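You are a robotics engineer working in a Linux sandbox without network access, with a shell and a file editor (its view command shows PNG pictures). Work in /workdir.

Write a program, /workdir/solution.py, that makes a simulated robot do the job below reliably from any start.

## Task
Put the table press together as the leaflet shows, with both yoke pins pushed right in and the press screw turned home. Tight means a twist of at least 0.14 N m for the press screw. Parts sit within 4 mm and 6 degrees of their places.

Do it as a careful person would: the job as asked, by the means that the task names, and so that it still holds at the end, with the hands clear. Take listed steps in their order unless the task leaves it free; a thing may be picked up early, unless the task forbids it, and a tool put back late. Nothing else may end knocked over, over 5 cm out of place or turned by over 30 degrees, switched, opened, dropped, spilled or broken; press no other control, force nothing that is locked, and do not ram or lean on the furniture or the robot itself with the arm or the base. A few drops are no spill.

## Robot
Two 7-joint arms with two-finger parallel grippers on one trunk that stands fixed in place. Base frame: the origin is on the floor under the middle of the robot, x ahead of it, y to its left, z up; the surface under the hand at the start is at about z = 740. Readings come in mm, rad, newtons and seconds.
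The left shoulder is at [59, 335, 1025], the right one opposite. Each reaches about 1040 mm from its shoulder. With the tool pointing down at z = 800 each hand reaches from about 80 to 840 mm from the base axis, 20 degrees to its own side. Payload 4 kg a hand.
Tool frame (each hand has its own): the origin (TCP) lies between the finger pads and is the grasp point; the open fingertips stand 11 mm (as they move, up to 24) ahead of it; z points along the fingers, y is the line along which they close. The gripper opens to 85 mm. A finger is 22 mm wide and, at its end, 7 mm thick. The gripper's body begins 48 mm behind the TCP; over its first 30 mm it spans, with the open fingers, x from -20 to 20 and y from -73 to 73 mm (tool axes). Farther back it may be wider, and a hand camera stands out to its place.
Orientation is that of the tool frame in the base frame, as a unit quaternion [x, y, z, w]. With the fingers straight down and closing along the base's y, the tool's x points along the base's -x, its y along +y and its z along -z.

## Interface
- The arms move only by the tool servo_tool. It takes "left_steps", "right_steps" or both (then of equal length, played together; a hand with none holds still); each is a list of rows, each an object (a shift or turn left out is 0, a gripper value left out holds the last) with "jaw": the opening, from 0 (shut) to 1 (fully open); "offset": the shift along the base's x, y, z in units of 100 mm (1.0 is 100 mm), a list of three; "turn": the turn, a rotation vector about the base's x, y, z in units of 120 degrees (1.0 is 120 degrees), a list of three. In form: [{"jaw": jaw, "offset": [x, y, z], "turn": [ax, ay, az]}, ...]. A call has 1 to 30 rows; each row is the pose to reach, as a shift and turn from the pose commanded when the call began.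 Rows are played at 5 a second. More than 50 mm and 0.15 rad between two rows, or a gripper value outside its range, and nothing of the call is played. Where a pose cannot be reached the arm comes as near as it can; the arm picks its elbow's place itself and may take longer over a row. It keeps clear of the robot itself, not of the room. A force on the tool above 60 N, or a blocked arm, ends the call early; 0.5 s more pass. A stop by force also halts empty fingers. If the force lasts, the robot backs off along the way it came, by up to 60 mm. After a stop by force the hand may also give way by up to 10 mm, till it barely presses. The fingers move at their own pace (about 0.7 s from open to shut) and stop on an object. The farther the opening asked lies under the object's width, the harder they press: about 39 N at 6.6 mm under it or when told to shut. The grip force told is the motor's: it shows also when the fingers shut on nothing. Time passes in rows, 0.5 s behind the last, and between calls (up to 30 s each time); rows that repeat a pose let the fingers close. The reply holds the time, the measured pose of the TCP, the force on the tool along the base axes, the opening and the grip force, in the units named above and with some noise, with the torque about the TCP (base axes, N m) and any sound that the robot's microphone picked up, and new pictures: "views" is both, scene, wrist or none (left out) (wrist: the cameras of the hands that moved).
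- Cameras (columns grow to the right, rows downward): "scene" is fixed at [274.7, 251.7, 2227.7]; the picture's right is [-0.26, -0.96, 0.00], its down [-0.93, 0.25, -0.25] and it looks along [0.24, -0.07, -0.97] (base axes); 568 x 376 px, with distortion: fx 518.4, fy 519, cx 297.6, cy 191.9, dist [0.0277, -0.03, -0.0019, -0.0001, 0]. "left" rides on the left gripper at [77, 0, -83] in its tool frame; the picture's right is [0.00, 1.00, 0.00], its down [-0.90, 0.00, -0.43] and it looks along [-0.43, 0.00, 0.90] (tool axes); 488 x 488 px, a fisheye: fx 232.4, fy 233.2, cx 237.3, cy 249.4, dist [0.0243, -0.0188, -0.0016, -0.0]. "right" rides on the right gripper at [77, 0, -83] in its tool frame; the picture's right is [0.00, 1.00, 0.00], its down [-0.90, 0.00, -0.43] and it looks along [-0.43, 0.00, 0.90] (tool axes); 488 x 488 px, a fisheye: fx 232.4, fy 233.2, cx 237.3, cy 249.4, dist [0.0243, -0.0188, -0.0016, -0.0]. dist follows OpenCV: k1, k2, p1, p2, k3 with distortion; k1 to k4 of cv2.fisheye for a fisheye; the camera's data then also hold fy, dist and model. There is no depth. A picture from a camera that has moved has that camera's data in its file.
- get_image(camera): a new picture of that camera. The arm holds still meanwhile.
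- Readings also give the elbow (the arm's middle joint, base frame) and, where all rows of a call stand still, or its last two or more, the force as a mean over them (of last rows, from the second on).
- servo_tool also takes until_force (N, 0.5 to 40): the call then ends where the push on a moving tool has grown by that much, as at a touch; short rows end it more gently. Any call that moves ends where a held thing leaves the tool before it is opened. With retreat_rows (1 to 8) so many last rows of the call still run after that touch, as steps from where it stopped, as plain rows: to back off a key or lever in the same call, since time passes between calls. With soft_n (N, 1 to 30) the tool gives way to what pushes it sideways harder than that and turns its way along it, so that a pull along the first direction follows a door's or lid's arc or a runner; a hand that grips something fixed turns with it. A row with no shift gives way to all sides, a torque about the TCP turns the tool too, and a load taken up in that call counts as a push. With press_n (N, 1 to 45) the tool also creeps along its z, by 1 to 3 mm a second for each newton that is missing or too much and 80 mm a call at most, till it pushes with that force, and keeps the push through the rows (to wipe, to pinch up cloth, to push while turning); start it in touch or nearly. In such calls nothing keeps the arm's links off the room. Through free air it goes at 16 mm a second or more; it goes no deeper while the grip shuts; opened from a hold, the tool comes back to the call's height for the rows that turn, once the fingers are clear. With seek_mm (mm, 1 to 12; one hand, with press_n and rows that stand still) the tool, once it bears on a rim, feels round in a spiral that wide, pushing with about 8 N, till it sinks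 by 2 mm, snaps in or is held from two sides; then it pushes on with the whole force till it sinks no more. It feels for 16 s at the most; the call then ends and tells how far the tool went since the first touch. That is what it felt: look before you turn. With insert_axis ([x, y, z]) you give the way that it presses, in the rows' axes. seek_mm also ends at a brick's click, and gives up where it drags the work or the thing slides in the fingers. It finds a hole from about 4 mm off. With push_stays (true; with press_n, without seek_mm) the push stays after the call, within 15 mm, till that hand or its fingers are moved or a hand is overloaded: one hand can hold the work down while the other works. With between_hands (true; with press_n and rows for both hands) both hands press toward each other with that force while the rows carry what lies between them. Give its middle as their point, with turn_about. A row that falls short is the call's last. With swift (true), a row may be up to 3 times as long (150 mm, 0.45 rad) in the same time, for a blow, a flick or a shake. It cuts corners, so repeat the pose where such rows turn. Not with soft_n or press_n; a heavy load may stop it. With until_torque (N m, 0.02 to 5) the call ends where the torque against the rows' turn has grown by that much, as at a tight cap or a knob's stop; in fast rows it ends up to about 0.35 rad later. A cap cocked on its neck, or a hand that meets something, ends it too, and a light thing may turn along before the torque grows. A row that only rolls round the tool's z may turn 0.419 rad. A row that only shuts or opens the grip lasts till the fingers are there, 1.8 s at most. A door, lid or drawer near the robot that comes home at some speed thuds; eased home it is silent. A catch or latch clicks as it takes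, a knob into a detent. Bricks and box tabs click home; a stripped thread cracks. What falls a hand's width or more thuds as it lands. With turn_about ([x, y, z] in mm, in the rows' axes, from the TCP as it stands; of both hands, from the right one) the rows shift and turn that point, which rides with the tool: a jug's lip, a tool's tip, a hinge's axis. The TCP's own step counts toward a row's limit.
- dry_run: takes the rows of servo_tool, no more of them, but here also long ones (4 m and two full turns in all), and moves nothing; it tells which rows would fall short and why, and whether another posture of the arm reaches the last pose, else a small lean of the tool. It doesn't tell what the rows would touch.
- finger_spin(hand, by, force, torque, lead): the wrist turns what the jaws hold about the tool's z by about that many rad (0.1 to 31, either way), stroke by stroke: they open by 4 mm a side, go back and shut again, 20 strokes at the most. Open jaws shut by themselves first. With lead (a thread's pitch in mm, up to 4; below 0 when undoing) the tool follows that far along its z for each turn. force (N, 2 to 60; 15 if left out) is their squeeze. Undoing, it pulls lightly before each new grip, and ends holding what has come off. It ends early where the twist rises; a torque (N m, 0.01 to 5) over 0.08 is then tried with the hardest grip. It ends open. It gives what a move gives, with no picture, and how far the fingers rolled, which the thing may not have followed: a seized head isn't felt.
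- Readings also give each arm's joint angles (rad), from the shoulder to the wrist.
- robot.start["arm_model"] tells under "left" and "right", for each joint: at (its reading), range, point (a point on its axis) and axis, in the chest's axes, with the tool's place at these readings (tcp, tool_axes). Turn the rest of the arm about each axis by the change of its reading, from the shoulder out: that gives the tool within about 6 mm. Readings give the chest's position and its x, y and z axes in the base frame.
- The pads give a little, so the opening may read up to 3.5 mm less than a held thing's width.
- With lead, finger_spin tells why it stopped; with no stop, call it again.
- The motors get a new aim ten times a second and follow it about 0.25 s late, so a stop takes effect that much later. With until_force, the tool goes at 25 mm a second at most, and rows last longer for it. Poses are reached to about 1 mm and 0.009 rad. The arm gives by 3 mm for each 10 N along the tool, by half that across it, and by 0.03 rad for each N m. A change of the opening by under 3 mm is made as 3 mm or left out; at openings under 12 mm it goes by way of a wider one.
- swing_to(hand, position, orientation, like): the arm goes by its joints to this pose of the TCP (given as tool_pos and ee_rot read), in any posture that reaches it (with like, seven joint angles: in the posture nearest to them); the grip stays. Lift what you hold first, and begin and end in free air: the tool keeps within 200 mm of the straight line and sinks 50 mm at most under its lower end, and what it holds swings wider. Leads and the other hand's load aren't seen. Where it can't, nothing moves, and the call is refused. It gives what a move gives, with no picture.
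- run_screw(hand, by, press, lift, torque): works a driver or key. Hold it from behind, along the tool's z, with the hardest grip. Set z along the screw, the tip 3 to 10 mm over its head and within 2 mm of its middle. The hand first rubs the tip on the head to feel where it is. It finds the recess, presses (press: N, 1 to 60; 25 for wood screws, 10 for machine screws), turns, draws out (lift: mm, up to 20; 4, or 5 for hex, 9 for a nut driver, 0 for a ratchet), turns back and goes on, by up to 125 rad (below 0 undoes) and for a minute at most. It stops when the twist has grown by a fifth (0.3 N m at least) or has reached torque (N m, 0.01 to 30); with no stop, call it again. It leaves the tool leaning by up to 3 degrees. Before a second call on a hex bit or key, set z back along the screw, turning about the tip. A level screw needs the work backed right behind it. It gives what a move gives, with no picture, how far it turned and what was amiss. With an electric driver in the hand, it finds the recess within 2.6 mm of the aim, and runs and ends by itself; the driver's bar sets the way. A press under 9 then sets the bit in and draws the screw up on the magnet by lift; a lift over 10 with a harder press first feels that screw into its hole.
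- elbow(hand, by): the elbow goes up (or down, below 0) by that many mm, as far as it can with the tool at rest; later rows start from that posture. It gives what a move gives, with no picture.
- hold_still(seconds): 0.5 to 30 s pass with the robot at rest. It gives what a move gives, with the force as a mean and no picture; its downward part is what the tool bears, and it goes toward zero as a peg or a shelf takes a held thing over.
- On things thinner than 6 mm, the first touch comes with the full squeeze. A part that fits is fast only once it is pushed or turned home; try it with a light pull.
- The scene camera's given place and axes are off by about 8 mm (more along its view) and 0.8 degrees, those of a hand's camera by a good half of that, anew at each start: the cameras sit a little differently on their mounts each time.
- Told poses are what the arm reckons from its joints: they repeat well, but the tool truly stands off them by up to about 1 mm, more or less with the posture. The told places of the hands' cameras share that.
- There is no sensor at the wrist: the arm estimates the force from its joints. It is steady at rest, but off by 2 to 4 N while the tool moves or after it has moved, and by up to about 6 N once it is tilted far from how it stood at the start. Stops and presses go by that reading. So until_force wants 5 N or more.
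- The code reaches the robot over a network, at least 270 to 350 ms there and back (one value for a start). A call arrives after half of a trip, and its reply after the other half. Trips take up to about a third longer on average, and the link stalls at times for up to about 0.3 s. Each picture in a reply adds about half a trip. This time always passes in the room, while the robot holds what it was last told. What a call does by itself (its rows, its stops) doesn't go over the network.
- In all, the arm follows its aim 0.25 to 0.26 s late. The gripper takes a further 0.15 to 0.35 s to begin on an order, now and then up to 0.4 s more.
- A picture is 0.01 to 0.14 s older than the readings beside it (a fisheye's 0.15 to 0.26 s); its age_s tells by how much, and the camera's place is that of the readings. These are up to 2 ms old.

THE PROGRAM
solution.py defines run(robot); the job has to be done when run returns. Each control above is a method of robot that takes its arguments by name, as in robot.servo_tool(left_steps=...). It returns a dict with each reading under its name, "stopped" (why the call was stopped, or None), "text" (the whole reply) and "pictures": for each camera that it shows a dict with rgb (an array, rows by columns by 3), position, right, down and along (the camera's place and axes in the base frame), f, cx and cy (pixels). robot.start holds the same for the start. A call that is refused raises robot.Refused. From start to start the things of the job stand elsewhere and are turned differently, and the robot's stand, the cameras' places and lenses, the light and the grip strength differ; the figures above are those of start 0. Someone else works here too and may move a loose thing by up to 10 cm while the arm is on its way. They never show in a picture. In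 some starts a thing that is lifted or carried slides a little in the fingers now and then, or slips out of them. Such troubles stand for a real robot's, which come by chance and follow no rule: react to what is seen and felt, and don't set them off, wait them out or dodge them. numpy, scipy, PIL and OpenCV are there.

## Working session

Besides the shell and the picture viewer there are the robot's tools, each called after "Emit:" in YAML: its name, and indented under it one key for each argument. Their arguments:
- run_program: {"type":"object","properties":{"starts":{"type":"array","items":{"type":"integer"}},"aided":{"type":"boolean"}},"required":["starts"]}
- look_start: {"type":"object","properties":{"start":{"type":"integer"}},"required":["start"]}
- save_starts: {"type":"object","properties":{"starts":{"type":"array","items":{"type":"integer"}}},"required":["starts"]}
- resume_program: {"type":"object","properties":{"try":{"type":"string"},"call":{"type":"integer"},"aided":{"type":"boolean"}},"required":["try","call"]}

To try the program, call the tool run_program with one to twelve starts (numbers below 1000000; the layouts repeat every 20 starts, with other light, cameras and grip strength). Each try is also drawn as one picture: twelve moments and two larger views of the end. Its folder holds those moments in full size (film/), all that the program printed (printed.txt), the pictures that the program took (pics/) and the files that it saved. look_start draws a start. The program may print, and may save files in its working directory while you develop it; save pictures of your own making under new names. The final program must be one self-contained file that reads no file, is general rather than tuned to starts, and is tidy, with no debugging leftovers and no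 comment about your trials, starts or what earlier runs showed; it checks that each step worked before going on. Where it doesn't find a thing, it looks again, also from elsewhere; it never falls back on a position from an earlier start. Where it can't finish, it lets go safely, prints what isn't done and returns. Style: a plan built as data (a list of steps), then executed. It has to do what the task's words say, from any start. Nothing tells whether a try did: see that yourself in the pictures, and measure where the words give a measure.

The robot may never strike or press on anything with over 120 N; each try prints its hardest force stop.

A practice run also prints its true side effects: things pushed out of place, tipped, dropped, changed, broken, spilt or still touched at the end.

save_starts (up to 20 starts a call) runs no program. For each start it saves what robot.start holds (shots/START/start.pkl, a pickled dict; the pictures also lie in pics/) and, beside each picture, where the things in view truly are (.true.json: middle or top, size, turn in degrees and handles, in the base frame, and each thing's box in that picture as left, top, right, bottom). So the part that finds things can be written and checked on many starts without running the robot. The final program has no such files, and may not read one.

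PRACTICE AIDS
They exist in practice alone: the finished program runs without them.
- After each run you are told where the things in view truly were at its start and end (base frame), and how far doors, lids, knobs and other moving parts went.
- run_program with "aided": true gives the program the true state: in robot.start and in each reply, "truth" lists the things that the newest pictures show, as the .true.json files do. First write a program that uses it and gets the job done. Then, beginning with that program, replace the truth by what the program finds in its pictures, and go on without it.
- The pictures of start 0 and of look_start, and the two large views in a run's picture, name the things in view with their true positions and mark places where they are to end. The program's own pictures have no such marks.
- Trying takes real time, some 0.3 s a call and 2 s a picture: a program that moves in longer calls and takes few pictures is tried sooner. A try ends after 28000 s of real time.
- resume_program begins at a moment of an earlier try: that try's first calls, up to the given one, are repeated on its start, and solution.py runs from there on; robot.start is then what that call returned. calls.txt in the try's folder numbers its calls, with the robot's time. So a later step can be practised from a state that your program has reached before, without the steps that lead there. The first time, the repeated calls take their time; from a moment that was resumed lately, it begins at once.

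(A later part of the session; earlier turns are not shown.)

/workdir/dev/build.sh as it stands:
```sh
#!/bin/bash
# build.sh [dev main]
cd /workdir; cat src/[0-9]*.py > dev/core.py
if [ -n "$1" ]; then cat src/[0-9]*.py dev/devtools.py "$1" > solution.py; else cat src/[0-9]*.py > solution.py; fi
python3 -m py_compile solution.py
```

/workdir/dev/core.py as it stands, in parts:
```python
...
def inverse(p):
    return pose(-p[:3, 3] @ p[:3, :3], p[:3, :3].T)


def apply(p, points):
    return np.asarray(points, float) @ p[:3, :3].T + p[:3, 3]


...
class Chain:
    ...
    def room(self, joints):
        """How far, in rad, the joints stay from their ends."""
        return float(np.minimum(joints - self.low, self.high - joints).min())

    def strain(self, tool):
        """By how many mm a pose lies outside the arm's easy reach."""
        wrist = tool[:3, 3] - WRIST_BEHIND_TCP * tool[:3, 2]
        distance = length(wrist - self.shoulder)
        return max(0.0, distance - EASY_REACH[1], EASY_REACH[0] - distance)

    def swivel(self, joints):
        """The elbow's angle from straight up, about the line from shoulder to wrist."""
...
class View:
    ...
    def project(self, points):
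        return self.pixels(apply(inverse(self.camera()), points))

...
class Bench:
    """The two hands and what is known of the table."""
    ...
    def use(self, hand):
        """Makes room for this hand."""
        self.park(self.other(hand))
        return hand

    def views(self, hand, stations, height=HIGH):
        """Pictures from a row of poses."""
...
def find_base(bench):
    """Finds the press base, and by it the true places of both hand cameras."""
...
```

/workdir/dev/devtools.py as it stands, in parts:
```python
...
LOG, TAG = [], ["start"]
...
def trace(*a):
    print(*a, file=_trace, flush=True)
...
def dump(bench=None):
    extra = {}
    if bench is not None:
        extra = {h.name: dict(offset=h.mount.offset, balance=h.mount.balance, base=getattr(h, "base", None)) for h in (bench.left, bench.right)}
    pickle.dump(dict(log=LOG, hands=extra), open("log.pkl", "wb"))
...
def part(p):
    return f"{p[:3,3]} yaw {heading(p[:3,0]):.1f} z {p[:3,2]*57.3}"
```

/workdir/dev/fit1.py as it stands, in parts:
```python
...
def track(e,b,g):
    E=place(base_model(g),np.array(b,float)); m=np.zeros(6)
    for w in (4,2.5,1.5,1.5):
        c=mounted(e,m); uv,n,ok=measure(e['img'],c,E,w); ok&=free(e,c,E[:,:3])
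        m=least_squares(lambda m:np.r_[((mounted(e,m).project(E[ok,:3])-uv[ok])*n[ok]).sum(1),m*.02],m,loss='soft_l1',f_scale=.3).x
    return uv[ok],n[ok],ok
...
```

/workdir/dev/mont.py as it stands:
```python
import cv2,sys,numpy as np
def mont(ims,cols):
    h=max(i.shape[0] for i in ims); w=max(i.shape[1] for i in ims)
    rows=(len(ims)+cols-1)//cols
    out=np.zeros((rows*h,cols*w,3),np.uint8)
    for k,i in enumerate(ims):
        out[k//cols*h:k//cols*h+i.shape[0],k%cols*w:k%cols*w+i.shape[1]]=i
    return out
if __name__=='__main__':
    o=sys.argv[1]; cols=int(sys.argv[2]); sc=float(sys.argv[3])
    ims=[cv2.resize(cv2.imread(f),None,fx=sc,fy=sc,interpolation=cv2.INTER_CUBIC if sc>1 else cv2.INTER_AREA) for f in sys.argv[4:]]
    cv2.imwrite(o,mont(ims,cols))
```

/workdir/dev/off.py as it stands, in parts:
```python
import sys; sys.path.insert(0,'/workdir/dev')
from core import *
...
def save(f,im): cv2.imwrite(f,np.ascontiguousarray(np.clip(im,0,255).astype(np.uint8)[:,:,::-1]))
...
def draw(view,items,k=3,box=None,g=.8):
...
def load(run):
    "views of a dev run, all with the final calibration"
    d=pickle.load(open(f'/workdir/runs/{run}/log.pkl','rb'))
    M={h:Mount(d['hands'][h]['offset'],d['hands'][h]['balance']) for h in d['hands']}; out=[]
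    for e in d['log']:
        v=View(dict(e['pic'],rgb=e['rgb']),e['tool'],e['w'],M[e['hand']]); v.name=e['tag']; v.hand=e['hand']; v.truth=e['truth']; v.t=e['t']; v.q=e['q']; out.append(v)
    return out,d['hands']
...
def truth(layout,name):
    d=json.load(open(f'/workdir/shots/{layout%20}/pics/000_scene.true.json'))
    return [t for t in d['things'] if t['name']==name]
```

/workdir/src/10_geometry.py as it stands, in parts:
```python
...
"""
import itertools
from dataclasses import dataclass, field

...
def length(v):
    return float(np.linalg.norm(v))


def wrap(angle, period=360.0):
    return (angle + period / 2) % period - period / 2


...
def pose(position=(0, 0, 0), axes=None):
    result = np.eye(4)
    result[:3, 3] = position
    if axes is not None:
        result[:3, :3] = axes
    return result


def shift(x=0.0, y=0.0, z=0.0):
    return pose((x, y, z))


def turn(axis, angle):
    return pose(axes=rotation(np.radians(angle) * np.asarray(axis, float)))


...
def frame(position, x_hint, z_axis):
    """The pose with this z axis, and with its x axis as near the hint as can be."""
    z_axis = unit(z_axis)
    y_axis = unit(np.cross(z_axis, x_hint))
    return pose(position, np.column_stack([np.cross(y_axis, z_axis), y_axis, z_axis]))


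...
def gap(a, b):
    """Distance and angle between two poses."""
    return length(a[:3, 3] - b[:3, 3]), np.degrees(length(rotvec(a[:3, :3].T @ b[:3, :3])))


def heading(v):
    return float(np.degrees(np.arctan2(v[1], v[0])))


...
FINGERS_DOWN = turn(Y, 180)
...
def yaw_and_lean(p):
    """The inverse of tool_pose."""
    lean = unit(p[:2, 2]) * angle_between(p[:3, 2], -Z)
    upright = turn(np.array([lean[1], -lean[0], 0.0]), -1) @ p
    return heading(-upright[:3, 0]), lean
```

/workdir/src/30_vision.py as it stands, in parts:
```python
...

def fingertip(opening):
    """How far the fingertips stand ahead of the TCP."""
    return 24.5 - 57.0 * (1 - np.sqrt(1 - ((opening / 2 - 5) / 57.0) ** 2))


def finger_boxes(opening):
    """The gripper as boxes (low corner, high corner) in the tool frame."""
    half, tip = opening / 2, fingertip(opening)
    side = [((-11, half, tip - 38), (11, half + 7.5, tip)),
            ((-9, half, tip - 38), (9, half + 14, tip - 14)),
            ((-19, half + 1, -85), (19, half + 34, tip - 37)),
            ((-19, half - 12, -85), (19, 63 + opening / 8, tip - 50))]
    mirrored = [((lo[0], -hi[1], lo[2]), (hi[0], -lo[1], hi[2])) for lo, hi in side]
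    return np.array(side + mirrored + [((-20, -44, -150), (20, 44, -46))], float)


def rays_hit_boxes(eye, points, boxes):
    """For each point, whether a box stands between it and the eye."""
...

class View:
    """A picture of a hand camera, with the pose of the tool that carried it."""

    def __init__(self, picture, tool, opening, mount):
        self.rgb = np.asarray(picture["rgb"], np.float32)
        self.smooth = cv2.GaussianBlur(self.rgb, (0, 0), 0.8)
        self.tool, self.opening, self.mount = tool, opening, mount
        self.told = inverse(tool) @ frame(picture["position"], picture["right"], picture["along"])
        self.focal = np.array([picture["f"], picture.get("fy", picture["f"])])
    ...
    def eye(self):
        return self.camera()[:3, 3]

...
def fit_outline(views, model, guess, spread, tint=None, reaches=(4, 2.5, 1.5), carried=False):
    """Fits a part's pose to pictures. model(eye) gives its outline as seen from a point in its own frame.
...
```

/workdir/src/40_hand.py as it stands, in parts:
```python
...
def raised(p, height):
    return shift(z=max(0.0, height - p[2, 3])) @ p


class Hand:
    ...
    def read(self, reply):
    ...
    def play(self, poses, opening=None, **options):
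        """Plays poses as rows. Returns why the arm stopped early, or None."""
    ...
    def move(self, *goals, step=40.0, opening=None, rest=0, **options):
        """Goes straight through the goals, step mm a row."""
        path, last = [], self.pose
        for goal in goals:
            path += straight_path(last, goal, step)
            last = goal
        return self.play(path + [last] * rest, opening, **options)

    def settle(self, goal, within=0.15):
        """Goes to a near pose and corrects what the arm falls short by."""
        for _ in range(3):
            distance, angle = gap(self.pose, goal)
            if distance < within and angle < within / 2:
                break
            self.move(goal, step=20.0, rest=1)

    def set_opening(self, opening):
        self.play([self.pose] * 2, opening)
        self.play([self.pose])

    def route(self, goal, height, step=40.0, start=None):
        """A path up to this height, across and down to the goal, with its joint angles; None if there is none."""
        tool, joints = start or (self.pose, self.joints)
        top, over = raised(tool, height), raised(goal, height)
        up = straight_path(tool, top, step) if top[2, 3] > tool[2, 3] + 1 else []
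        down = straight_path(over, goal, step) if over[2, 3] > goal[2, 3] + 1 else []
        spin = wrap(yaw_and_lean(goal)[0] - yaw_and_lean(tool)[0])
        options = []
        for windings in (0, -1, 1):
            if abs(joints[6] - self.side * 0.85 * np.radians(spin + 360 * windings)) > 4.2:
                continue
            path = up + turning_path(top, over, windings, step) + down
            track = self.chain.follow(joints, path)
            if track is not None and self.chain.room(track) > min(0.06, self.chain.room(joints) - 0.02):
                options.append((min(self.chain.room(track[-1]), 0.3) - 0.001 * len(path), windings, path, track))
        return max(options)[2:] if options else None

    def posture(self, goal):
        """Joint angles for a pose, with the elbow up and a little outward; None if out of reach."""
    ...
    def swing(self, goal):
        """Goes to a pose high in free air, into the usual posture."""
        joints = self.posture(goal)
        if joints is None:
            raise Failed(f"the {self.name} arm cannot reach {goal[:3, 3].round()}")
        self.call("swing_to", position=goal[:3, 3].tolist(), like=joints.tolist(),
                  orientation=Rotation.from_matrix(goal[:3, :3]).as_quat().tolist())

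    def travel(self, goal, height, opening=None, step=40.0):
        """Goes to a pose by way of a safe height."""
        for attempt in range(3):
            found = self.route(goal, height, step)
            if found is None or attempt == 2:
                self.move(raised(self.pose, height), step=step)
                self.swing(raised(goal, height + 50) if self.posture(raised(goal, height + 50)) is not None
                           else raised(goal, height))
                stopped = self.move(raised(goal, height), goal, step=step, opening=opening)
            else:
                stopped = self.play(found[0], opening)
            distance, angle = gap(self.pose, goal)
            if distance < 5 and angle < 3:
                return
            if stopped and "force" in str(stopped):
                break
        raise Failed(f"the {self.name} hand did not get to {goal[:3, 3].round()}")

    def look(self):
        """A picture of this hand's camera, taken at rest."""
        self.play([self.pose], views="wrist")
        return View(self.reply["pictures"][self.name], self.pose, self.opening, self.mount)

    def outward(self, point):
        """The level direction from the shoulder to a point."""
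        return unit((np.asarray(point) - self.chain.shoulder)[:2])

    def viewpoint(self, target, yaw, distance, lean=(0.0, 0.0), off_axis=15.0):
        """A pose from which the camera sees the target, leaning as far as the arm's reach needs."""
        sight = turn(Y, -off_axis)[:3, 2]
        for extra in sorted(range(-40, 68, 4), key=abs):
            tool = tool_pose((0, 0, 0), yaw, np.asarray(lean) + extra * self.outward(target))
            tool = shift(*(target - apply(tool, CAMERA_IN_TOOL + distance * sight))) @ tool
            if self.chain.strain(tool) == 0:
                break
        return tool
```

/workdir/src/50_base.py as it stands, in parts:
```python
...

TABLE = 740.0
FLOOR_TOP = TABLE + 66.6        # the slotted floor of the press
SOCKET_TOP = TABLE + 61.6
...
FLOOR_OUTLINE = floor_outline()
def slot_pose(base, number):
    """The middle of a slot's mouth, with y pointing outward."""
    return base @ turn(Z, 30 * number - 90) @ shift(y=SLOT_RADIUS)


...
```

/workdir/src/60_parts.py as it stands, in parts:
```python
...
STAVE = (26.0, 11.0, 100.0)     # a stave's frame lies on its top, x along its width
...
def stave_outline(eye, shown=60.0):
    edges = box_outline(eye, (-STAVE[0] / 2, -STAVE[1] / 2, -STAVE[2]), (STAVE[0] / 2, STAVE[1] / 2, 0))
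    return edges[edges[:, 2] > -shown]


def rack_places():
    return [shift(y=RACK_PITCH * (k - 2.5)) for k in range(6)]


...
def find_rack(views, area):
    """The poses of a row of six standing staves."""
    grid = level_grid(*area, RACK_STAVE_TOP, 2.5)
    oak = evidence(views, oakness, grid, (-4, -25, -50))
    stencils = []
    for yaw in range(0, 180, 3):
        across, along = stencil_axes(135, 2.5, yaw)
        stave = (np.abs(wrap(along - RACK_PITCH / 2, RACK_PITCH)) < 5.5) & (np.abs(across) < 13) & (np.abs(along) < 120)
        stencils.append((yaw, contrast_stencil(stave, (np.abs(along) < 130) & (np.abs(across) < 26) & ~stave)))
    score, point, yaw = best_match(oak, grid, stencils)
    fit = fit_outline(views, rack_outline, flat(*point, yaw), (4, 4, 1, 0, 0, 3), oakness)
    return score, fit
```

Emit:
run_program:
  starts: [20]

```text
start 20: the program ran to its end; ended at 69 s after 29 calls; force stops 0; side effects: none; picture: runs/010_start20/film.png
truly, at the start (base frame, mm): oak stave middle [552.0, 328.0, 796.0], turned -82.0 degrees; oak stave middle [593.0, 334.0, 796.0], turned -82.0 degrees; oak stave middle [635.0, 340.0, 796.0], turned -82.0 degrees; oak stave middle [677.0, 345.0, 796.0], turned -82.0 degrees; oak stave middle [718.0, 351.0, 796.0], turned -82.0 degrees; oak stave middle [760.0, 357.0, 796.0], turned -82.0 degrees; oak stave middle [462.0, -99.0, 796.0], turned -94.0 degrees; oak stave middle [504.0, -102.0, 796.0], turned -94.0 degrees; oak stave middle [546.0, -105.0, 796.0], turned -94.0 degrees; oak stave middle [587.0, -107.0, 796.0], turned -94.0 degrees; oak stave middle [629.0, -110.0, 796.0], turned -94.0 degrees; oak stave middle [671.0, -113.0, 796.0], turned -94.0 degrees; yoke pin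 middle [556.0, -182.0, 758.0], turned -95.0 degrees; yoke pin middle [551.0, -226.0, 758.0], turned -95.0 degrees; top hoop middle [532.0, 543.0, 749.0], turned 179.0 degrees; pressing plate middle [740.0, 600.0, 787.0], turned 110.0 degrees
truly, at the end (base frame, mm): oak stave middle [552.0, 328.0, 796.0], turned -82.0 degrees; oak stave middle [593.0, 334.0, 796.0], turned -82.0 degrees; oak stave middle [635.0, 340.0, 796.0], turned -82.0 degrees; oak stave middle [677.0, 345.0, 796.0], turned -82.0 degrees; oak stave middle [718.0, 351.0, 796.0], turned -82.0 degrees; oak stave middle [760.0, 357.0, 796.0], turned -82.0 degrees; oak stave middle [462.0, -99.0, 796.0], turned -94.0 degrees; oak stave middle [504.0, -102.0, 796.0], turned -94.0 degrees; oak stave middle [546.0, -105.0, 796.0], turned -94.0 degrees; oak stave middle [587.0, -107.0, 796.0], turned -94.0 degrees; oak stave middle [629.0, -110.0, 796.0], turned -94.0 degrees; oak stave middle [671.0, -113.0, 796.0], turned -94.0 degrees; yoke pin middle [556.0, -182.0, 758.0], turned -95.0 degrees; yoke pin middle [551.0, -226.0, 758.0], turned -95.0 degrees; top hoop middle [532.0, 543.0, 749.0], turned 179.0 degrees; pressing plate middle [740.0, 600.0, 787.0], turned 110.0 degrees
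```

```bash
cd /workdir; cat > /tmp/a.py <<'E'
import sys; sys.path.insert(0,'/workdir/dev')
from off import *
vs,H=load('010_start20'); ims=[]
for v in vs[1:5]:
    T,w=v.truth; side=abs(T[0,0])>.5
    a,z=np.meshgrid(np.arange(-130,130,.5),np.arange(-340,40,.5))
    P=np.stack([a,0*a,z] if side else [0*a,a,z],-1)
    uv=v.project(apply(T,P)).astype(np.float32)
    im=(255*(cv2.remap(v.rgb,uv[...,0],uv[...,1],cv2.INTER_CUBIC).clip(0,255)/255)**.6).astype(np.uint8)
    for t in range(-120,130,20):
        x=int((t+130)*2); cv2.line(im,(x,0),(x,8),(255,0,0),1); cv2.putText(im,str(t),(x-12,20),0,.33,(255,0,0))
        for zz in range(-320,40,20): cv2.circle(im,(x,int((zz+340)*2)),1,(0,255,0),-1)
    for zz in range(-320,40,20): cv2.putText(im,str(zz),(0,int((zz+340)*2)+4),0,.33,(255,0,0))
    ims.append(im); print(w,apply(inverse(T),v.eye))
save('/workdir/v/a.png',mont(ims,4))
E
python3 /tmp/a.py
```

```text
11.5 [ -17.55 -272.79 -127.75]
11.5 [ 272.69  -20.65 -125.59]
40.9 [ 273.85  -17.64 -125.4 ]
85.0 [ 272.5   -16.79 -126.4 ]
```

View /workdir/v/a.png

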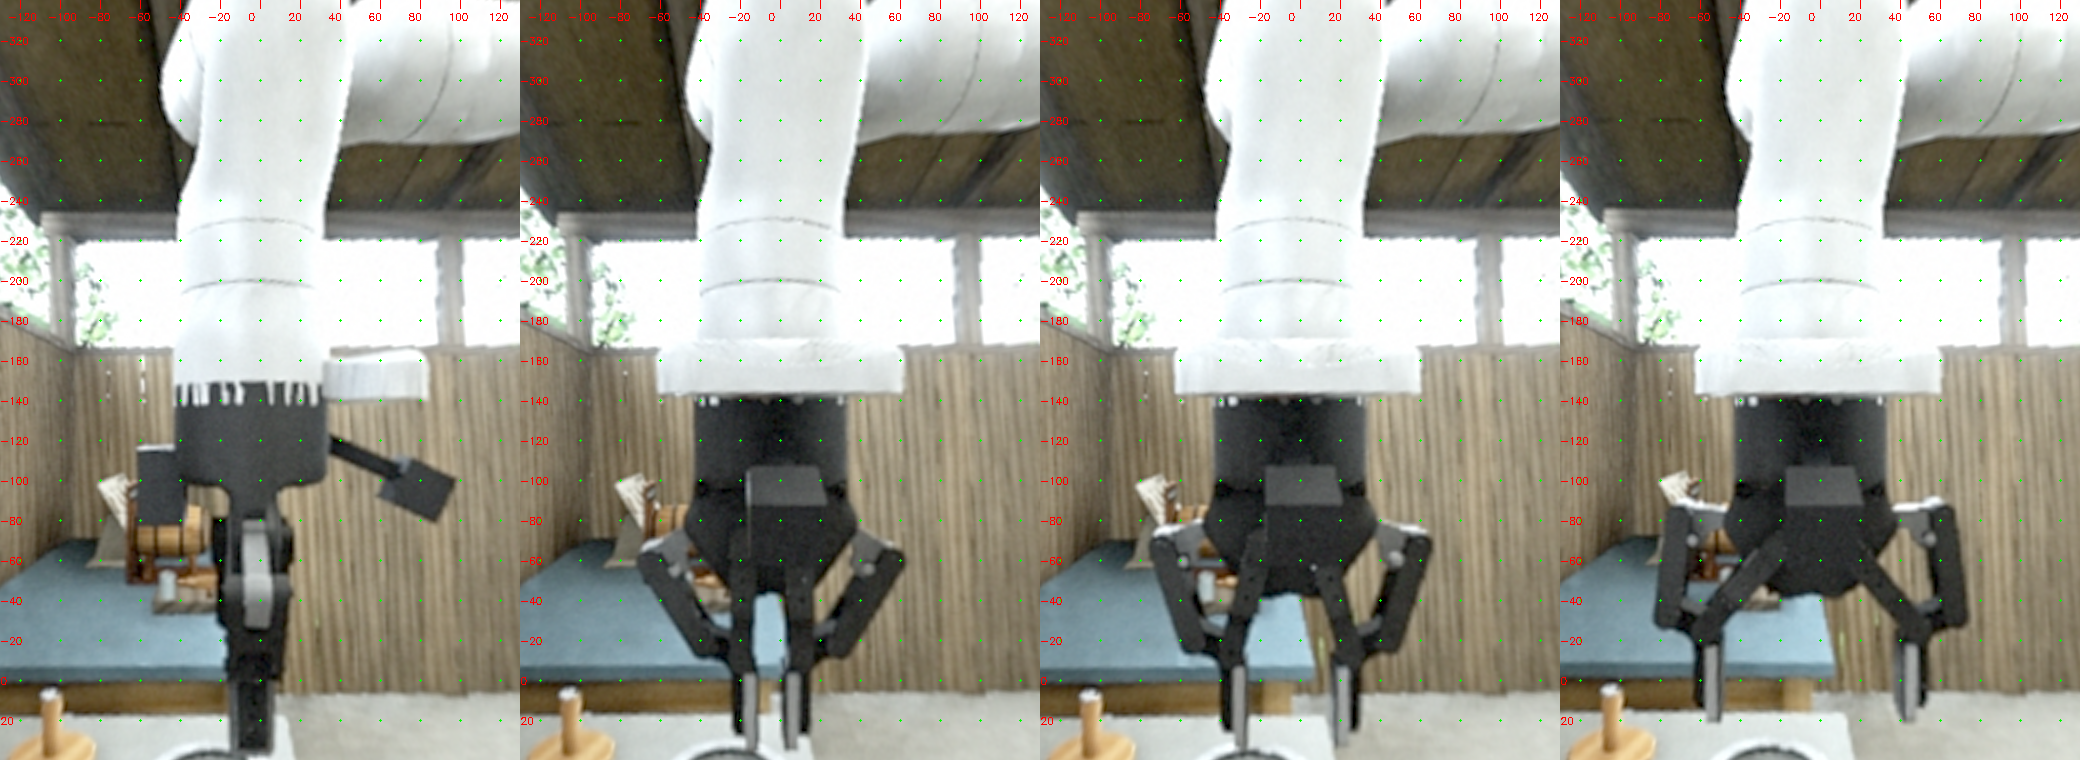

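```bash
cd /workdir; cat > src/25_solids.py <<'E'


# ---------------------------------------------------------------- keeping clear of things

TABLE = 740.0


@dataclass
class Solid:
    """A box, or a cylinder about its z axis."""
    pose: np.ndarray
    half: tuple
    round: bool = False

    def distance(self, points):
        local = np.abs(apply(inverse(self.pose), points))
        beyond = local - self.half
        if self.round:
            beyond = np.column_stack([np.hypot(local[:, 0], local[:, 1]) - self.half[0], beyond[:, 2]])
        return np.linalg.norm(beyond.clip(0), axis=1) + beyond.max(1).clip(None, 0)


def box(part, half_x, half_y, low, high):
    return Solid(part @ shift(z=(low + high) / 2), (half_x, half_y, (high - low) / 2))


def cylinder(part, radius, low, high):
    return Solid(part @ shift(z=(low + high) / 2), (radius, radius, (high - low) / 2), True)


def fingertip(opening):
    """How far the fingertips stand ahead of the TCP."""
    return 24.5 - 57.0 * (1 - np.sqrt(1 - ((opening / 2 - 5) / 57.0) ** 2))


@functools.cache
def hand_points(opening):
    """Points on the outside of the gripper, its camera and the wrist, in the tool frame."""
    half, tip = opening / 2, fingertip(opening)
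    profile = np.array([(19, 0, -48), (19, 14, -52), (19, half + 3, tip - 46), (11, half, tip - 38), (11, half, tip),
                        (11, half + 8, tip), (11, half + 8, tip - 34), (14, half + 14, tip - 42),
                        (14, half + 32, tip - 44), (14, 65 + opening / 8, -68 - 0.3 * opening), (19, 44, -100)])
    line = np.vstack([np.linspace(a, b, int(length(b - a) / 5) + 2) for a, b in zip(profile, profile[1:])])
    points = [line * (x, y, 1) for x in (-1, -0.5, 0, 0.5, 1) for y in (-1, 1)]
    points += [[(40 * np.cos(a), 40 * np.sin(a), z)] for a in np.arange(0, 6.28, 0.3) for z in range(-330, -100, 12)]
    for low, high in (((62, -17, -122), (104, 17, -86)), ((38, -48, -173), (80, 48, -149)), ((-58, -17, -126), (-35, 17, -86))):
        points.append(list(itertools.product(*(np.linspace(a, b, int((b - a) / 10) + 2) for a, b in zip(low, high)))))
    return np.vstack(points)


def clearance(points, solids):
    """The least distance of some points from the table and from these solids."""
    middle = (points.min(0) + points.max(0)) / 2
    spread = length(points.max(0) - middle)
    near = [solid for solid in solids if solid.distance(middle[None])[0] < spread + 30]
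    return min([points[:, 2].min() - TABLE] + [solid.distance(points).min() for solid in near])


def hand_clearance(tool, opening, solids):
    return clearance(apply(tool, hand_points(round(opening))), solids)
E
python3 - <<'E'
s=open('src/10_geometry.py').read()
s=s.replace("import itertools\n","import functools\nimport itertools\n")
open('src/10_geometry.py','w').write(s)
s=open('src/30_vision.py').read()
a=s.index("def fingertip"); b=s.index("def finger_boxes")
s=s[:a]+s[b:]
s=s.replace('''class View:''','''def unhidden(eye, outline, solids):
    """The points of an outline that none of these solids hides from the eye."""
    for solid in solids:
        local, half = inverse(solid.pose), np.array(solid.half)
        outline = outline[~rays_hit_boxes(apply(local, eye), apply(local, outline[:, :3]), np.array([[-half, half]]))]
    return outline


class View:''')
open('src/30_vision.py','w').write(s)
s=open('src/50_base.py').read()
s=s.replace("TABLE = 740.0\n","")
open('src/50_base.py','w').write(s)

s=open('src/40_hand.py').read()
s=s.replace('''        top, over = raised(tool, height), raised(goal, height)
''','''        top, over = self.eased(raised(tool, height)), self.eased(raised(goal, height))
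''')
s=s.replace('''            if track is not None and self.chain.room(track) > min(0.06, self.chain.room(joints) - 0.02):
''','''            if track is None or abs(self.chain.swivel(track[-1])) > 80:
                continue
            if self.chain.room(track) > min(0.06, self.chain.room(joints) - 0.02):
''')
s=s.replace('''                self.move(raised(self.pose, height), step=step)
                self.swing(raised(goal, height + 50) if self.posture(raised(goal, height + 50)) is not None
                           else raised(goal, height))
                stopped = self.move(raised(goal, height), goal, step=step, opening=opening)
''','''                self.move(self.eased(raised(self.pose, height + 60)), step=step)
                self.swing(self.eased(raised(goal, height + 60)))
                stopped = self.move(self.eased(raised(goal, height)), goal, step=step, opening=opening)
''')
s=s.replace('''    def viewpoint(self''','''    def eased(self, tool):
        """The pose, leant outward or inward about the TCP as far as the arm's reach needs."""
        way = np.cross([*self.outward(tool[:3, 3]), 0], Z)
        for angle in sorted(range(-40, 70, 2), key=abs):
            leant = pose(tool[:3, 3], turn(way, angle)[:3, :3] @ tool[:3, :3])
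            if self.chain.strain(leant) == 0:
                return leant
        return tool

    def awkwardness(self, tool):
        """By how many degrees a pose's yaw comes too near the ends of the last joint."""
        turned = self.side * (yaw_and_lean(tool)[0] - heading(self.outward(tool[:3, 3])))
        return max(0.0, abs(wrap(turned - 165)) - 130)

    def viewpoint(self''')
open('src/40_hand.py','w').write(s)

s=open('src/60_parts.py').read()
s=s.replace("    return score, fit\n","    return [fit.pose @ place for place in rack_places()] if score > 0.25 and fit.share > 0.25 else None\n")
s=s.replace("(4, 4, 1, 0, 0, 3)","(4, 4, 0, 0, 0, 3)")
s+='''

def stave_solid(stave):
    return box(stave, STAVE[0] / 2, STAVE[1] / 2, -STAVE[2], 0)
'''
open('src/60_parts.py','w').write(s)
E
cat > dev/m_stave.py <<'E'

SLOT_DEPTH = 14.0
def seat(base, slot):
    return slot_pose(base, slot) @ shift(z=STAVE[2] - SLOT_DEPTH)

def stave_hold(spin, tilt):
    return shift(z=-2) @ turn(Z, spin) @ turn(Y, -tilt) @ FINGERS_DOWN

def plan_staves(bench, staves, free, solids):
    ways = [(hand, wide, tilt) for hand in (bench.left, bench.right) for wide in (0, 1) for tilt in (0, 10, 20, 30, -10, -20)]
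    def take_cost(stave, hand, wide, tilt, flip):
        tool = stave @ stave_hold(90 * wide + flip, tilt)
        if hand.chain.strain(shift(z=30) @ tool) > 0 or hand_clearance(tool, 26 + 15 * wide, [s for s in solids if s.distance(stave[None, :3, 3])[0] > 5]) < 4:
            return np.inf
        return hand.awkwardness(tool) + abs(tilt) * (1 if tilt > 0 else 2) + 200 * wide
    def put_cost(slot, hand, wide, tilt, flip):
        tool = seat(bench.base, slot) @ stave_hold(90 * wide + flip, tilt)
        if hand.chain.strain(shift(z=115) @ tool) > 0 or (wide and not {(slot + 1) % 12, (slot - 1) % 12} <= set(free)):
            return np.inf
        return hand.awkwardness(tool)
    takes = np.array([[[take_cost(s, *w, f) for f in (0, 180)] for w in ways] for s in staves])
    puts = np.array([[[put_cost(s, *w, f) for f in (0, 180)] for w in ways] for s in free])
    total = takes.min(-1)[:, None] + puts.min(-1)[None]
    far = np.array([[length((s[:3, 3] - w[0].chain.shoulder)[:2]) for w in ways] for s in staves])
    total = total + 0.02 * far[:, None]
    near = np.array([[length((s[:3,3] - seat(bench.base, k)[:3,3])) for k in free] for s in staves])
    rows, cols = linear_sum_assignment(total.min(-1).clip(None, 1e5) + 0.01 * near)
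    jobs = []
    for i, j in zip(rows, cols):
        k = total[i, j].argmin(); hand, wide, tilt = ways[k]
        jobs.append(dict(i=i, slot=free[j], hand=hand, wide=wide, tilt=tilt, take=90 * wide + 180 * takes[i, k].argmin(), put=90 * wide + 180 * puts[j, k].argmin(), cost=total[i, j, k]))
    return sorted(jobs, key=lambda j: (-j["wide"], j["hand"].name, -staves[j["i"]][0, 3]))

def run(robot):
    bench = Bench(robot)
    try:
        find_base(bench)
        TAG[0] = "survey"
        y = bench.base[1, 3]; staves = []
        for h in (bench.right, bench.left):
            bench.use(h)
            vs = bench.views(h, [h.viewpoint(np.array([bench.base[0, 3] + dx, y + h.side * 220, 800]), h.side * 90, 280, off_axis=20) for dx in (-80, 130)])
            staves += find_rack(vs, ((220, 900), sorted((y + h.side * 100, y + h.side * 400))))
        free = list(range(12)); placed = []
        while staves:
            jobs = plan_staves(bench, staves, free, [stave_solid(s) for s in staves + placed])
            j = jobs[0]; h = bench.use(j["hand"]); stave = staves.pop(j["i"]); free.remove(j["slot"])
            trace("JOB", {k: (v.name if k == "hand" else v) for k, v in j.items()}, part(stave))
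            hold = stave_hold(j["take"], j["tilt"]); op = 26 + 15 * j["wide"]
            TAG[0] = "pregrip"
            h.travel(h.eased(shift(z=45) @ stave @ hold), 960, opening=op)
            v = h.look()
            f = fit_outline([v], stave_outline, stave, (3, 3, 0, 0, 0, 1), oakness)
            trace("  refit", f.share, f.count, (inverse(stave) @ f.pose)[:3, 3])
            if f.share > 0.4: stave = f.pose
            r = h.move(shift(z=28) @ stave @ hold, stave @ hold, step=15, until_force=10)
            h.set_opening(0)
            trace("  grip", r, h.opening, h.force, h.reply[h.name + "_grasp_force"])
            held = inverse(h.pose) @ stave
            held = held @ shift(*(-apply(inverse(held), np.zeros(3)) * [j["wide"], 1 - j["wide"], 0] * -1))
            r = h.move(shift(z=30) @ h.pose, step=15)
            trace("  lift", r, h.opening, h.force, held[:3, 3])
            goal = seat(h.base, j["slot"]) @ turn(Z, j["put"] - j["take"])
            hover = shift(z=SLOT_DEPTH + 8) @ goal @ inverse(held)
            h.travel(hover, 1005)
            TAG[0] = "hover"
            v = h.look(); LOG[-1]["truth"] = dict(held=held, slot=j["slot"], placed=list(placed), job={k: x for k, x in j.items() if k != "hand"})
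            f = fit_outline([v], lambda eye: stave_outline(eye, 101), held, (3, 0.3, 2, 0.3, 3, 0.3) if not j["wide"] else (0.3, 3, 2, 3, 0.3, 0.3), oakness, carried=True)
            trace("  inhand", f.share, f.count, "foot", apply(inverse(held) @ f.pose, [0, 0, -100]) + [0, 0, 100], gap(held, f.pose))
            occ = [stave_solid(inverse(h.base) @ s) for s in placed + [h.pose @ held]]
            occ = [Solid(o.pose, tuple(np.array(o.half) + 2)) for o in occ]
            fb = fit_outline([v], lambda eye: unhidden(eye, FLOOR_OUTLINE, occ), h.base, (2, 2, 2, .5, .5, .5), bright_red)
            slot_now = slot_pose(fb.pose, j["slot"])
            trace("  base", fb.share, fb.count, (inverse(slot_pose(h.base, j["slot"])) @ slot_now)[:3, 3])
            goal = seat(fb.pose, j["slot"]) @ turn(Z, j["put"] - j["take"])
            tool = goal @ inverse(f.pose)
            h.settle(shift(z=SLOT_DEPTH + 4) @ tool)
            f0 = h.force.copy()
            r = h.move(shift(z=-20) @ tool, step=4, until_force=7)
            depth = FLOOR_TOP - apply(h.pose @ f.pose, [0, 0, -100])[2]
            trace("  down", r, "depth", round(depth, 1), h.force - f0, h.at - tool[:3, 3], h.reply["text"][-200:] if len(placed) < 1 else "")
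            if depth < 5:
                r = h.play([h.pose] * 2, press_n=12, seek_mm=4, insert_axis=[0, 0, -1])
                depth = FLOOR_TOP - apply(h.pose @ f.pose, [0, 0, -100])[2]
                trace("  seek", r, "depth", round(depth, 1), h.force - f0, h.at - tool[:3, 3], h.reply["text"])
            TAG[0] = "in"; h.look()
            h.set_opening(op - 3)
            h.move(shift(z=40) @ h.pose)
            placed.append(goal)
        TAG[0] = "ring"
        h = bench.use(bench.left)
        bench.views(h, [h.viewpoint(bench.base[:3, 3] + 86 * Z, yaw, 200) for yaw in (90, 0)])
    except Exception:
        traceback.print_exc()
    dump(bench)
E
dev/build.sh dev/m_stave.py
```

```text
(no output)
```

Emit:
run_program:
  starts: [21,23,34]

```text
start 21: the program ran to its end; ended at 483 s after 236 calls; force stops 0; side effects: none; picture: runs/011_start21/film.png
truly, at the start (base frame, mm): oak stave middle [463.0, 405.0, 796.0], turned -111.0 degrees; oak stave middle [502.0, 390.0, 796.0], turned -111.0 degrees; oak stave middle [542.0, 375.0, 796.0], turned -111.0 degrees; oak stave middle [581.0, 360.0, 796.0], turned -111.0 degrees; oak stave middle [620.0, 345.0, 796.0], turned -111.0 degrees; oak stave middle [659.0, 330.0, 796.0], turned -111.0 degrees; oak stave middle [464.0, -59.0, 796.0], turned -67.0 degrees; oak stave middle [502.0, -43.0, 796.0], turned -67.0 degrees; oak stave middle [541.0, -26.0, 796.0], turned -67.0 degrees; oak stave middle [580.0, -10.0, 796.0], turned -67.0 degrees; oak stave middle [618.0, 7.0, 796.0], turned -67.0 degrees; oak stave middle [657.0, 23.0, 796.0], turned -67.0 degrees; yoke pin middle [423.0, -137.0, 758.0], turned -89.0 degrees; yoke pin middle [424.0, -181.0, 758.0],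 turned -89.0 degrees; top hoop middle [443.0, 612.0, 749.0], turned 31.0 degrees; pressing plate middle [643.0, 535.0, 787.0], turned -113.0 degrees
truly, at the end (base frame, mm): oak stave middle [426.0, 170.0, 835.0], turned -90.0 degrees; oak stave middle [434.0, 202.0, 835.0], turned -119.0 degrees; oak stave middle [458.0, 226.0, 835.0], turned -150.0 degrees; oak stave middle [490.0, 234.0, 835.0], turned -1.0 degrees; oak stave middle [396.0, 334.0, 745.0], turned -180.0 degrees; oak stave middle [545.0, 202.0, 835.0], turned -58.0 degrees; oak stave middle [435.0, 138.0, 835.0], turned -59.0 degrees; oak stave middle [373.0, 7.0, 745.0], turned -143.0 degrees; oak stave middle [490.0, 106.0, 835.0], turned 0.0 degrees; oak stave middle [522.0, 115.0, 835.0], turned 30.0 degrees; oak stave middle [545.0, 138.0, 835.0], turned 59.0 degrees; oak stave middle [554.0, 170.0, 835.0], turned 89.0 degrees; yoke pin middle [423.0, -137.0, 758.0], turned -89.0 degrees; yoke pin middle [424.0, -181.0, 758.0], turned -89.0 degrees; top hoop middle [443.0, 612.0, 749.0], turned 31.0 degrees; pressing plate middle [643.0, 535.0, 787.0], turned -113.0 degrees

start 23: the program ran to its end; ended at 520 s after 239 calls; force stops 0; side effects: none; picture: runs/011_start23/film.png
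truly, at the start (base frame, mm): oak stave middle [540.0, 389.0, 796.0], turned -99.0 degrees; oak stave middle [582.0, 382.0, 796.0], turned -99.0 degrees; oak stave middle [623.0, 376.0, 796.0], turned -99.0 degrees; oak stave middle [665.0, 369.0, 796.0], turned -99.0 degrees; oak stave middle [706.0, 362.0, 796.0], turned -99.0 degrees; oak stave middle [748.0, 356.0, 796.0], turned -99.0 degrees; oak stave middle [479.0, 0.0, 796.0], turned -101.0 degrees; oak stave middle [520.0, -8.0, 796.0], turned -101.0 degrees; oak stave middle [561.0, -16.0, 796.0], turned -101.0 degrees; oak stave middle [603.0, -24.0, 796.0], turned -101.0 degrees; oak stave middle [644.0, -32.0, 796.0], turned -101.0 degrees; oak stave middle [685.0, -40.0, 796.0], turned -101.0 degrees; yoke pin middle [540.0, -126.0, 758.0], turned -87.0 degrees; yoke pin middle [542.0, -170.0, 758.0], turned -87.0 degrees; top hoop middle [562.0, 551.0, 749.0], turned -60.0 degrees; pressing plate middle [762.0, 649.0, 787.0], turned 22.0 degrees
truly, at the end (base frame, mm): oak stave middle [535.0, 202.0, 835.0], turned -121.0 degrees; oak stave middle [558.0, 225.0, 835.0], turned -150.0 degrees; oak stave middle [590.0, 234.0, 835.0], turned 0.0 degrees; oak stave middle [622.0, 225.0, 835.0], turned -30.0 degrees; oak stave middle [645.0, 202.0, 835.0], turned -59.0 degrees; oak stave middle [654.0, 170.0, 835.0], turned 91.0 degrees; oak stave middle [526.0, 170.0, 835.0], turned -90.0 degrees; oak stave middle [535.0, 138.0, 835.0], turned -59.0 degrees; oak stave middle [558.0, 115.0, 835.0], turned -31.0 degrees; oak stave middle [622.0, 115.0, 835.0], turned 31.0 degrees; oak stave middle [723.0, 72.0, 745.0], turned -95.0 degrees; oak stave middle [590.0, 106.0, 835.0], turned 180.0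 degrees; yoke pin middle [540.0, -126.0, 758.0], turned -87.0 degrees; yoke pin middle [542.0, -170.0, 758.0], turned -87.0 degrees; top hoop middle [562.0, 551.0, 749.0], turned -60.0 degrees; pressing plate middle [762.0, 649.0, 787.0], turned 22.0 degrees

start 34: the program ran to its end; ended at 532 s after 239 calls; force stops 0; side effects: none; picture: runs/011_start34/film.png
truly, at the start (base frame, mm): oak stave middle [593.0, 258.0, 796.0], turned -88.0 degrees; oak stave middle [635.0, 260.0, 796.0], turned -88.0 degrees; oak stave middle [677.0, 262.0, 796.0], turned -88.0 degrees; oak stave middle [719.0, 263.0, 796.0], turned -88.0 degrees; oak stave middle [761.0, 265.0, 796.0], turned -88.0 degrees; oak stave middle [803.0, 267.0, 796.0], turned -88.0 degrees; oak stave middle [467.0, -163.0, 796.0], turned -86.0 degrees; oak stave middle [509.0, -161.0, 796.0], turned -86.0 degrees; oak stave middle [551.0, -158.0, 796.0], turned -86.0 degrees; oak stave middle [593.0, -155.0, 796.0], turned -86.0 degrees; oak stave middle [635.0, -152.0, 796.0], turned -86.0 degrees; oak stave middle [677.0, -149.0, 796.0], turned -86.0 degrees; yoke pin middle [567.0, -230.0, 758.0], turned -89.0 degrees; yoke pin middle [568.0, -274.0, 758.0], turned -89.0 degrees; top hoop middle [531.0, 496.0, 749.0], turned 155.0 degrees; pressing plate middle [733.0, 438.0, 787.0], turned 76.0 degrees
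truly, at the end (base frame, mm): oak stave middle [558.0, 126.0, 835.0], turned -150.0 degrees; oak stave middle [607.0, 146.0, 848.0], turned -8.0 degrees; oak stave middle [622.0, 125.0, 835.0], turned -30.0 degrees; oak stave middle [645.0, 102.0, 835.0], turned -61.0 degrees; oak stave middle [654.0, 70.0, 835.0], turned -91.0 degrees; oak stave middle [645.0, 38.0, 835.0], turned -120.0 degrees; oak stave middle [526.0, 70.0, 835.0], turned 90.0 degrees; oak stave middle [534.0, 38.0, 835.0], turned -61.0 degrees; oak stave middle [622.0, 15.0, 835.0], turned 30.0 degrees; oak stave middle [567.0, -3.0, 849.0], turned -22.0 degrees; oak stave middle [534.0, 102.0, 835.0], turned 60.0 degrees; oak stave middle [590.0, 7.0, 835.0], turned 0.0 degrees; yoke pin middle [567.0, -230.0, 758.0], turned -89.0 degrees; yoke pin middle [568.0, -274.0, 758.0], turned -89.0 degrees; top hoop middle [531.0, 496.0, 749.0], turned 155.0 degrees; pressing plate middle [733.0, 438.0, 787.0], turned 76.0 degrees
```

```bash
cd /workdir; grep -v look# runs/011_start21/trace.txt | cut -c1-330 | head -130 | sed 's/np.int64//g; s/np.float64//g' | awk 'length>0' | grep -v -E "^(left|right|chest|t:)"| head -110
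```

```text
JOB {'i': (6), 'slot': 1, 'hand': 'left', 'wide': 0, 'tilt': 0, 'take': (0), 'put': (180), 'cost': (11.985947377068182)} [659.16 327.35 846.  ] yaw 67.6 z [ 0.   0.  57.3]
  refit 0.5909090909090909 26 [3.29 0.74 0.  ]
  grip None 11.2 [0.5 0.9 0.5] 20.2
  lift None 10.8 [0.3 0.  0.5] [-0.74  0.01 -2.6 ]
  inhand 0.9722222222222222 35 foot [ 1.4   0.08 -0.26] (1.0958138199549, (0.19640089107280878))
  base 1.0 308 [-1.41  0.29 -0.2 ]
  down stopped in row 9 (left hand): the force on the tool changed by as much as was asked; the commanded pose now lies on the row's line, as far along as the tool got depth 21.9 [-0.1  0.2  1.3] [ 0.18  0.58 -7.67] 0.0], [0.0, 1.0, 0.0], [0.0, 0.0, 1.0]]
stopped in row 9 (left hand): the force on the tool changed by as much as was asked; the commanded pose now lies on the row's line, as far along as the tool got
JOB {'i': (0), 'slot': 0, 'hand': 'left', 'wide': 0, 'tilt': 0, 'take': (0), 'put': (0), 'cost': (13.397327163248917)} [656.45  25.28 846.  ] yaw 113.6 z [ 0.   0.  57.3]
  refit 0.8636363636363636 38 [ 0.02 -0.36  0.  ]
  grip None 10.8 [-0.8 -0.4  1.4] 19.8
  lift None 10.8 [-0.4  0.4 -1. ] [-0.16 -0.01 -1.9 ]
  inhand 0.5576923076923077 29 foot [-1.32 -0.65 -0.07] (0.34106293624898004, (0.8650867067605658))
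  base 0.9963235294117647 271 [-0.93 -0.65  0.12]
  down stopped in row 9 (left hand): the force on the tool changed by as much as was asked; the commanded pose now lies on the row's line, as far along as the tool got depth 21.6 [ 1.4 -0.9  1.6] [ 0.38 -1.48 -7.7 ] 
JOB {'i': (5), 'slot': 2, 'hand': 'left', 'wide': 0, 'tilt': 0, 'take': (0), 'put': (180), 'cost': (11.21240361600368)} [620.33 343.35 846.  ] yaw 67.6 z [ 0.   0.  57.3]
  refit 0.7045454545454546 31 [1.23 0.59 0.  ]
  grip None 10.8 [-0.4  0.4  0. ] 19.9
  lift None 10.8 [ 0.6  0.9 -0.3] [ 0.09  0.   -2.2 ]
  inhand 0.5 19 foot [5.72 0.47 0.14] (1.2895261847578312, (2.550234969010407))
  base 0.9959839357429718 248 [-1.01  0.28  0.06]
  down stopped in row 3 (left hand): the force on the tool changed by as much as was asked; the commanded pose now lies on the row's line, as far along as the tool got depth 0.3 [0.  1.1 2.8] [ 0.13 -0.5  13.63] 
  seek None depth 4.0 [-1.8  1.7  9.8] [ 4.93 -1.1   9.93] t: 183.4
the left tool went since the first touch: [4.6, -0.4, -3.8]
JOB {'i': (0), 'slot': 11, 'hand': 'left', 'wide': 0, 'tilt': 0, 'take': (0), 'put': (0), 'cost': (12.881142781065792)} [617.97   8.47 846.  ] yaw 113.6 z [ 0.   0.  57.3]
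  refit 0.7954545454545454 35 [ 0.7  -0.68  0.  ]
  grip None 10.8 [ 0.6 -0.2  0.3] 19.8
  lift None 10.8 [-0.5  0.5  0.3] [-0.03  0.01 -2.6 ]
  inhand 0.5526315789473685 21 foot [-0.96 -0.49 -0.3 ] (0.7285960172639339, (0.9409791840995129))
  base 0.9846938775510204 193 [-0.68 -0.63 -0.01]
  down stopped in row 4 (left hand): the force on the tool changed by as much as was asked; the commanded pose now lies on the row's line, as far along as the tool got depth 1.9 [ 0.6  0.7 -0.1] [-0.55  0.23 12.1 ] 
  seek stopped in row 2 (left hand): it sank and bears again, or is held from two sides; the commanded pose is now the measured one depth 22.0 [-0.8 -0.7  1.3] [-0.75 -1.17 -8.  ] t: 216.5
the left tool went since the first touch: [-0.7, -0.8, -8.0]
stopped in row 2 (left hand): it sank and bears again, or is held from two sides; the commanded pose is now the measured one
JOB {'i': (4), 'slot': 3, 'hand': 'left', 'wide': 0, 'tilt': 0, 'take': (0), 'put': (180), 'cost': (10.449127005185513)} [581.5  359.35 846.  ] yaw 67.6 z [ 0.   0.  57.3]
  refit 0.6363636363636364 28 [0.39 0.62 0.  ]
  grip None 11.2 [0.6 0.7 1.7] 20.1
  lift None 10.8 [0.3 0.6 0.1] [ 0.27  0.   -2.  ]
  inhand 0.9743589743589743 38 foot [ 1.59 -0.14 -0.04] (1.1200292735223993, (0.27178209669141906))
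  base 0.9954337899543378 218 [-0.89  0.88  0.49]
  down stopped in row 9 (left hand): the force on the tool changed by as much as was asked; the commanded pose now lies on the row's line, as far along as the tool got depth 21.7 [-0.3 -1.  -0.7] [-0.12 -0.29 -8.24] 
JOB {'i': (4), 'slot': 4, 'hand': 'left', 'wide': 0, 'tilt': 0, 'take': (0), 'put': (0), 'cost': (9.698541926125902)} [542.66 375.35 846.  ] yaw 67.6 z [ 0.   0.  57.3]
  refit 0.6818181818181818 30 [2.43 0.71 0.  ]
  grip None 11.2 [ 2.6 -0.3  0.5] 20.1
  lift None 10.8 [ 0.4  0.1 -0.4] [-0.31  0.   -1.9 ]
  inhand 0.8717948717948718 34 foot [-1.12  0.44 -0.73] (0.9385117168096131, (0.9563856465897701))
  base 0.99609375 255 [-0.88 -0.16 -0.05]
  down stopped in row 6 (left hand): the force on the tool changed by as much as was asked; the commanded pose now lies on the row's line, as far along as the tool got depth 11.2 [ 1.5  0.7 -2.3] [0.96 0.39 2.82] 
JOB {'i': (4), 'slot': 5, 'hand': 'left', 'wide': 0, 'tilt': 0, 'take': (0), 'put': (0), 'cost': (8.963837114492131)} [503.83 391.35 846.  ] yaw 67.6 z [ 0.   0.  57.3]
  refit 0.7272727272727273 32 [1.81 1.49 0.  ]
  grip None 11.2 [1.3 0.9 0.2] 19.5
  lift None 11.2 [ 0.  -0.4 -0.1] [-0.3  -0.01 -2.3 ]
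  inhand 0.8947368421052632 34 foot [-1.77  0.07 -0.63] (0.8698651831112871, (1.339913012230869))
  base 1.0 222 [-0.68 -0.38  0.01]
  down stopped in row 6 (left hand): the force on the tool changed by as much as was asked; the commanded pose now lies on the row's line, as far along as the tool got depth 9.1 [-1.8  0.7  1.8] [0.93 0.1  4.85] 
JOB {'i': (4), 'slot': 6, 'hand': 'left', 'wide': 0, 'tilt': 0, 'take': (0), 'put': (0), 'cost': (8.249256702119977)} [465.   407.35 846.  ] yaw 67.6 z [ 0.   0.  57.3]
  refit 0.75 33 [-0.53  1.56  0.  ]
  grip None 11.2 [1.5 0.5 1.6] 19.8
  lift None 10.8 [-0.4  0.2 -0.3] [-0.15  0.   -2.  ]
  inhand 0.8421052631578947 32 foot [-0.25  0.48 -0.67] (1.3845449639624512, (0.8560768295544776))
  base 0.9950248756218906 200 [-0.56 -0.27  0.03]
  down stopped in row 6 (left hand): the force on the tool changed by as much as was asked; the commanded pose now lies on the row's line, as far along as the tool got depth 13.1 [-0.4  0.5  0.6] [-0.4   0.89  0.82] 
JOB {'i': (0), 'slot': 10, 'hand': 'right', 'wide': 0, 'tilt': 0, 'take': (0), 'put': (0), 'cost': (12.21855493858882)} [579.48  -8.35 846.  ] yaw 113.6 z [ 0.   0.  57.3]
  refit 0.8409090909090909 37 [1.44 0.09 0.  ]
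  grip None 11.2 [ 1.  -2.   0.6] 19.6
  lift None 11.2 [ 0.   0.3 -2.4] [ 0.25 -0.   -2.3 ]
  inhand 0.4230769230769231 22 foot [-3.48 -1.   -0.  ] (1.8178174806026595, (1.0457347105830757))
  base 0.9661016949152542 114 [0.19 0.33 0.36]
  down stopped in row 8 (right hand): the force on the tool changed by as much as was asked; the commanded pose now lies on the row's line, as far along as the tool got depth 15.7 [ 0.5 -0.3  1.2] [ 0.13  0.15 -2.02] 
JOB {'i': (0), 'slot': 9, 'hand': 'right', 'wide': 0, 'tilt': 0, 'take': (0), 'put': (0), 'cost': (11.387717488158428)} [540.99 -25.16 846.  ] yaw 113.6 z [ 0.   0.  57.3]
  refit 0.8409090909090909 37 [ 4.56 -0.36  0.  ]
  grip None 10.8 [-0.2 -0.6  3. ] 19.9
  lift None 10.8 [-0.5  0.2 -3.2] [-0.35 -0.01 -1.7 ]
  inhand 0.37735849056603776 20 foot [-3.79 -1.48 -0.01] (1.7997586227790245, (1.3133955169323777))
  base 0.9711538461538461 101 [0.32 0.1  0.12]
  down stopped in row 5 (right hand): the force on the tool changed by as much as was asked; the commanded pose now lies on the row's line, as far along as the tool got depth 10.3 [-1.2 -1.1  2.2] [-0.73 -0.02  3.61] 
JOB {'i': (0), 'slot': 8, 'hand': 'right', 'wide': 0, 'tilt': 0, 'take': (0), 'put': (0), 'cost': (10.558330094901626)} [502.51 -41.98 846.  ] yaw 113.6 z [ 0.   0.  57.3]
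  refit 0.8863636363636364 39 [-1.05 -0.03  0.  ]
  grip None 10.8 [-0.8 -1.4  1.7] 19.7
  lift None 10.8 [-2.4  0.3 -0.5] [-0.42 -0.01 -1.9 ]
  inhand 0.2222222222222222 8 foot [ 3.22 -1.23  0.26] (1.1084414745282973, (1.36057671150189))
  base 0.9797979797979798 97 [0.24 0.16 0.25]
  down stopped in row 4 (right hand): the force on the tool changed by as much as was asked; the commanded pose now lies on the row's line, as far along as the tool got depth -0.1 [-0.4 -0.4  1.1] [ 0.82 -0.46 13.84] 
  seek None depth 4.9 [ 3.8 -0.5  8.5] [-1.48 -2.66  8.84] t: 436.8
```

```bash
cd /workdir; cat > /tmp/a.py <<'E'
import sys; sys.path.insert(0,'/workdir/dev')
from off import *
vs,H=load('011_start21'); ims=[]
hv=[v for v in vs if v.name=='hover']; pg=[v for v in vs if v.name=='pregrip']
for k in (0,2,9,10):
    v=hv[k]; held=v.truth['held']
    ims.append(draw(v,[(v.tool@held,lambda e:stave_outline(e,101))],k=3,box=170))
for k in (0,2,9,10):
    v=pg[k]; ims.append(cv2.resize(v.rgb[210:380,160:330],None,fx=3,fy=3,interpolation=cv2.INTER_CUBIC).clip(0,255).astype(np.uint8))
save('/workdir/v/a.png',mont(ims,4))
E
python3 /tmp/a.py
```

```text
(no output)
```

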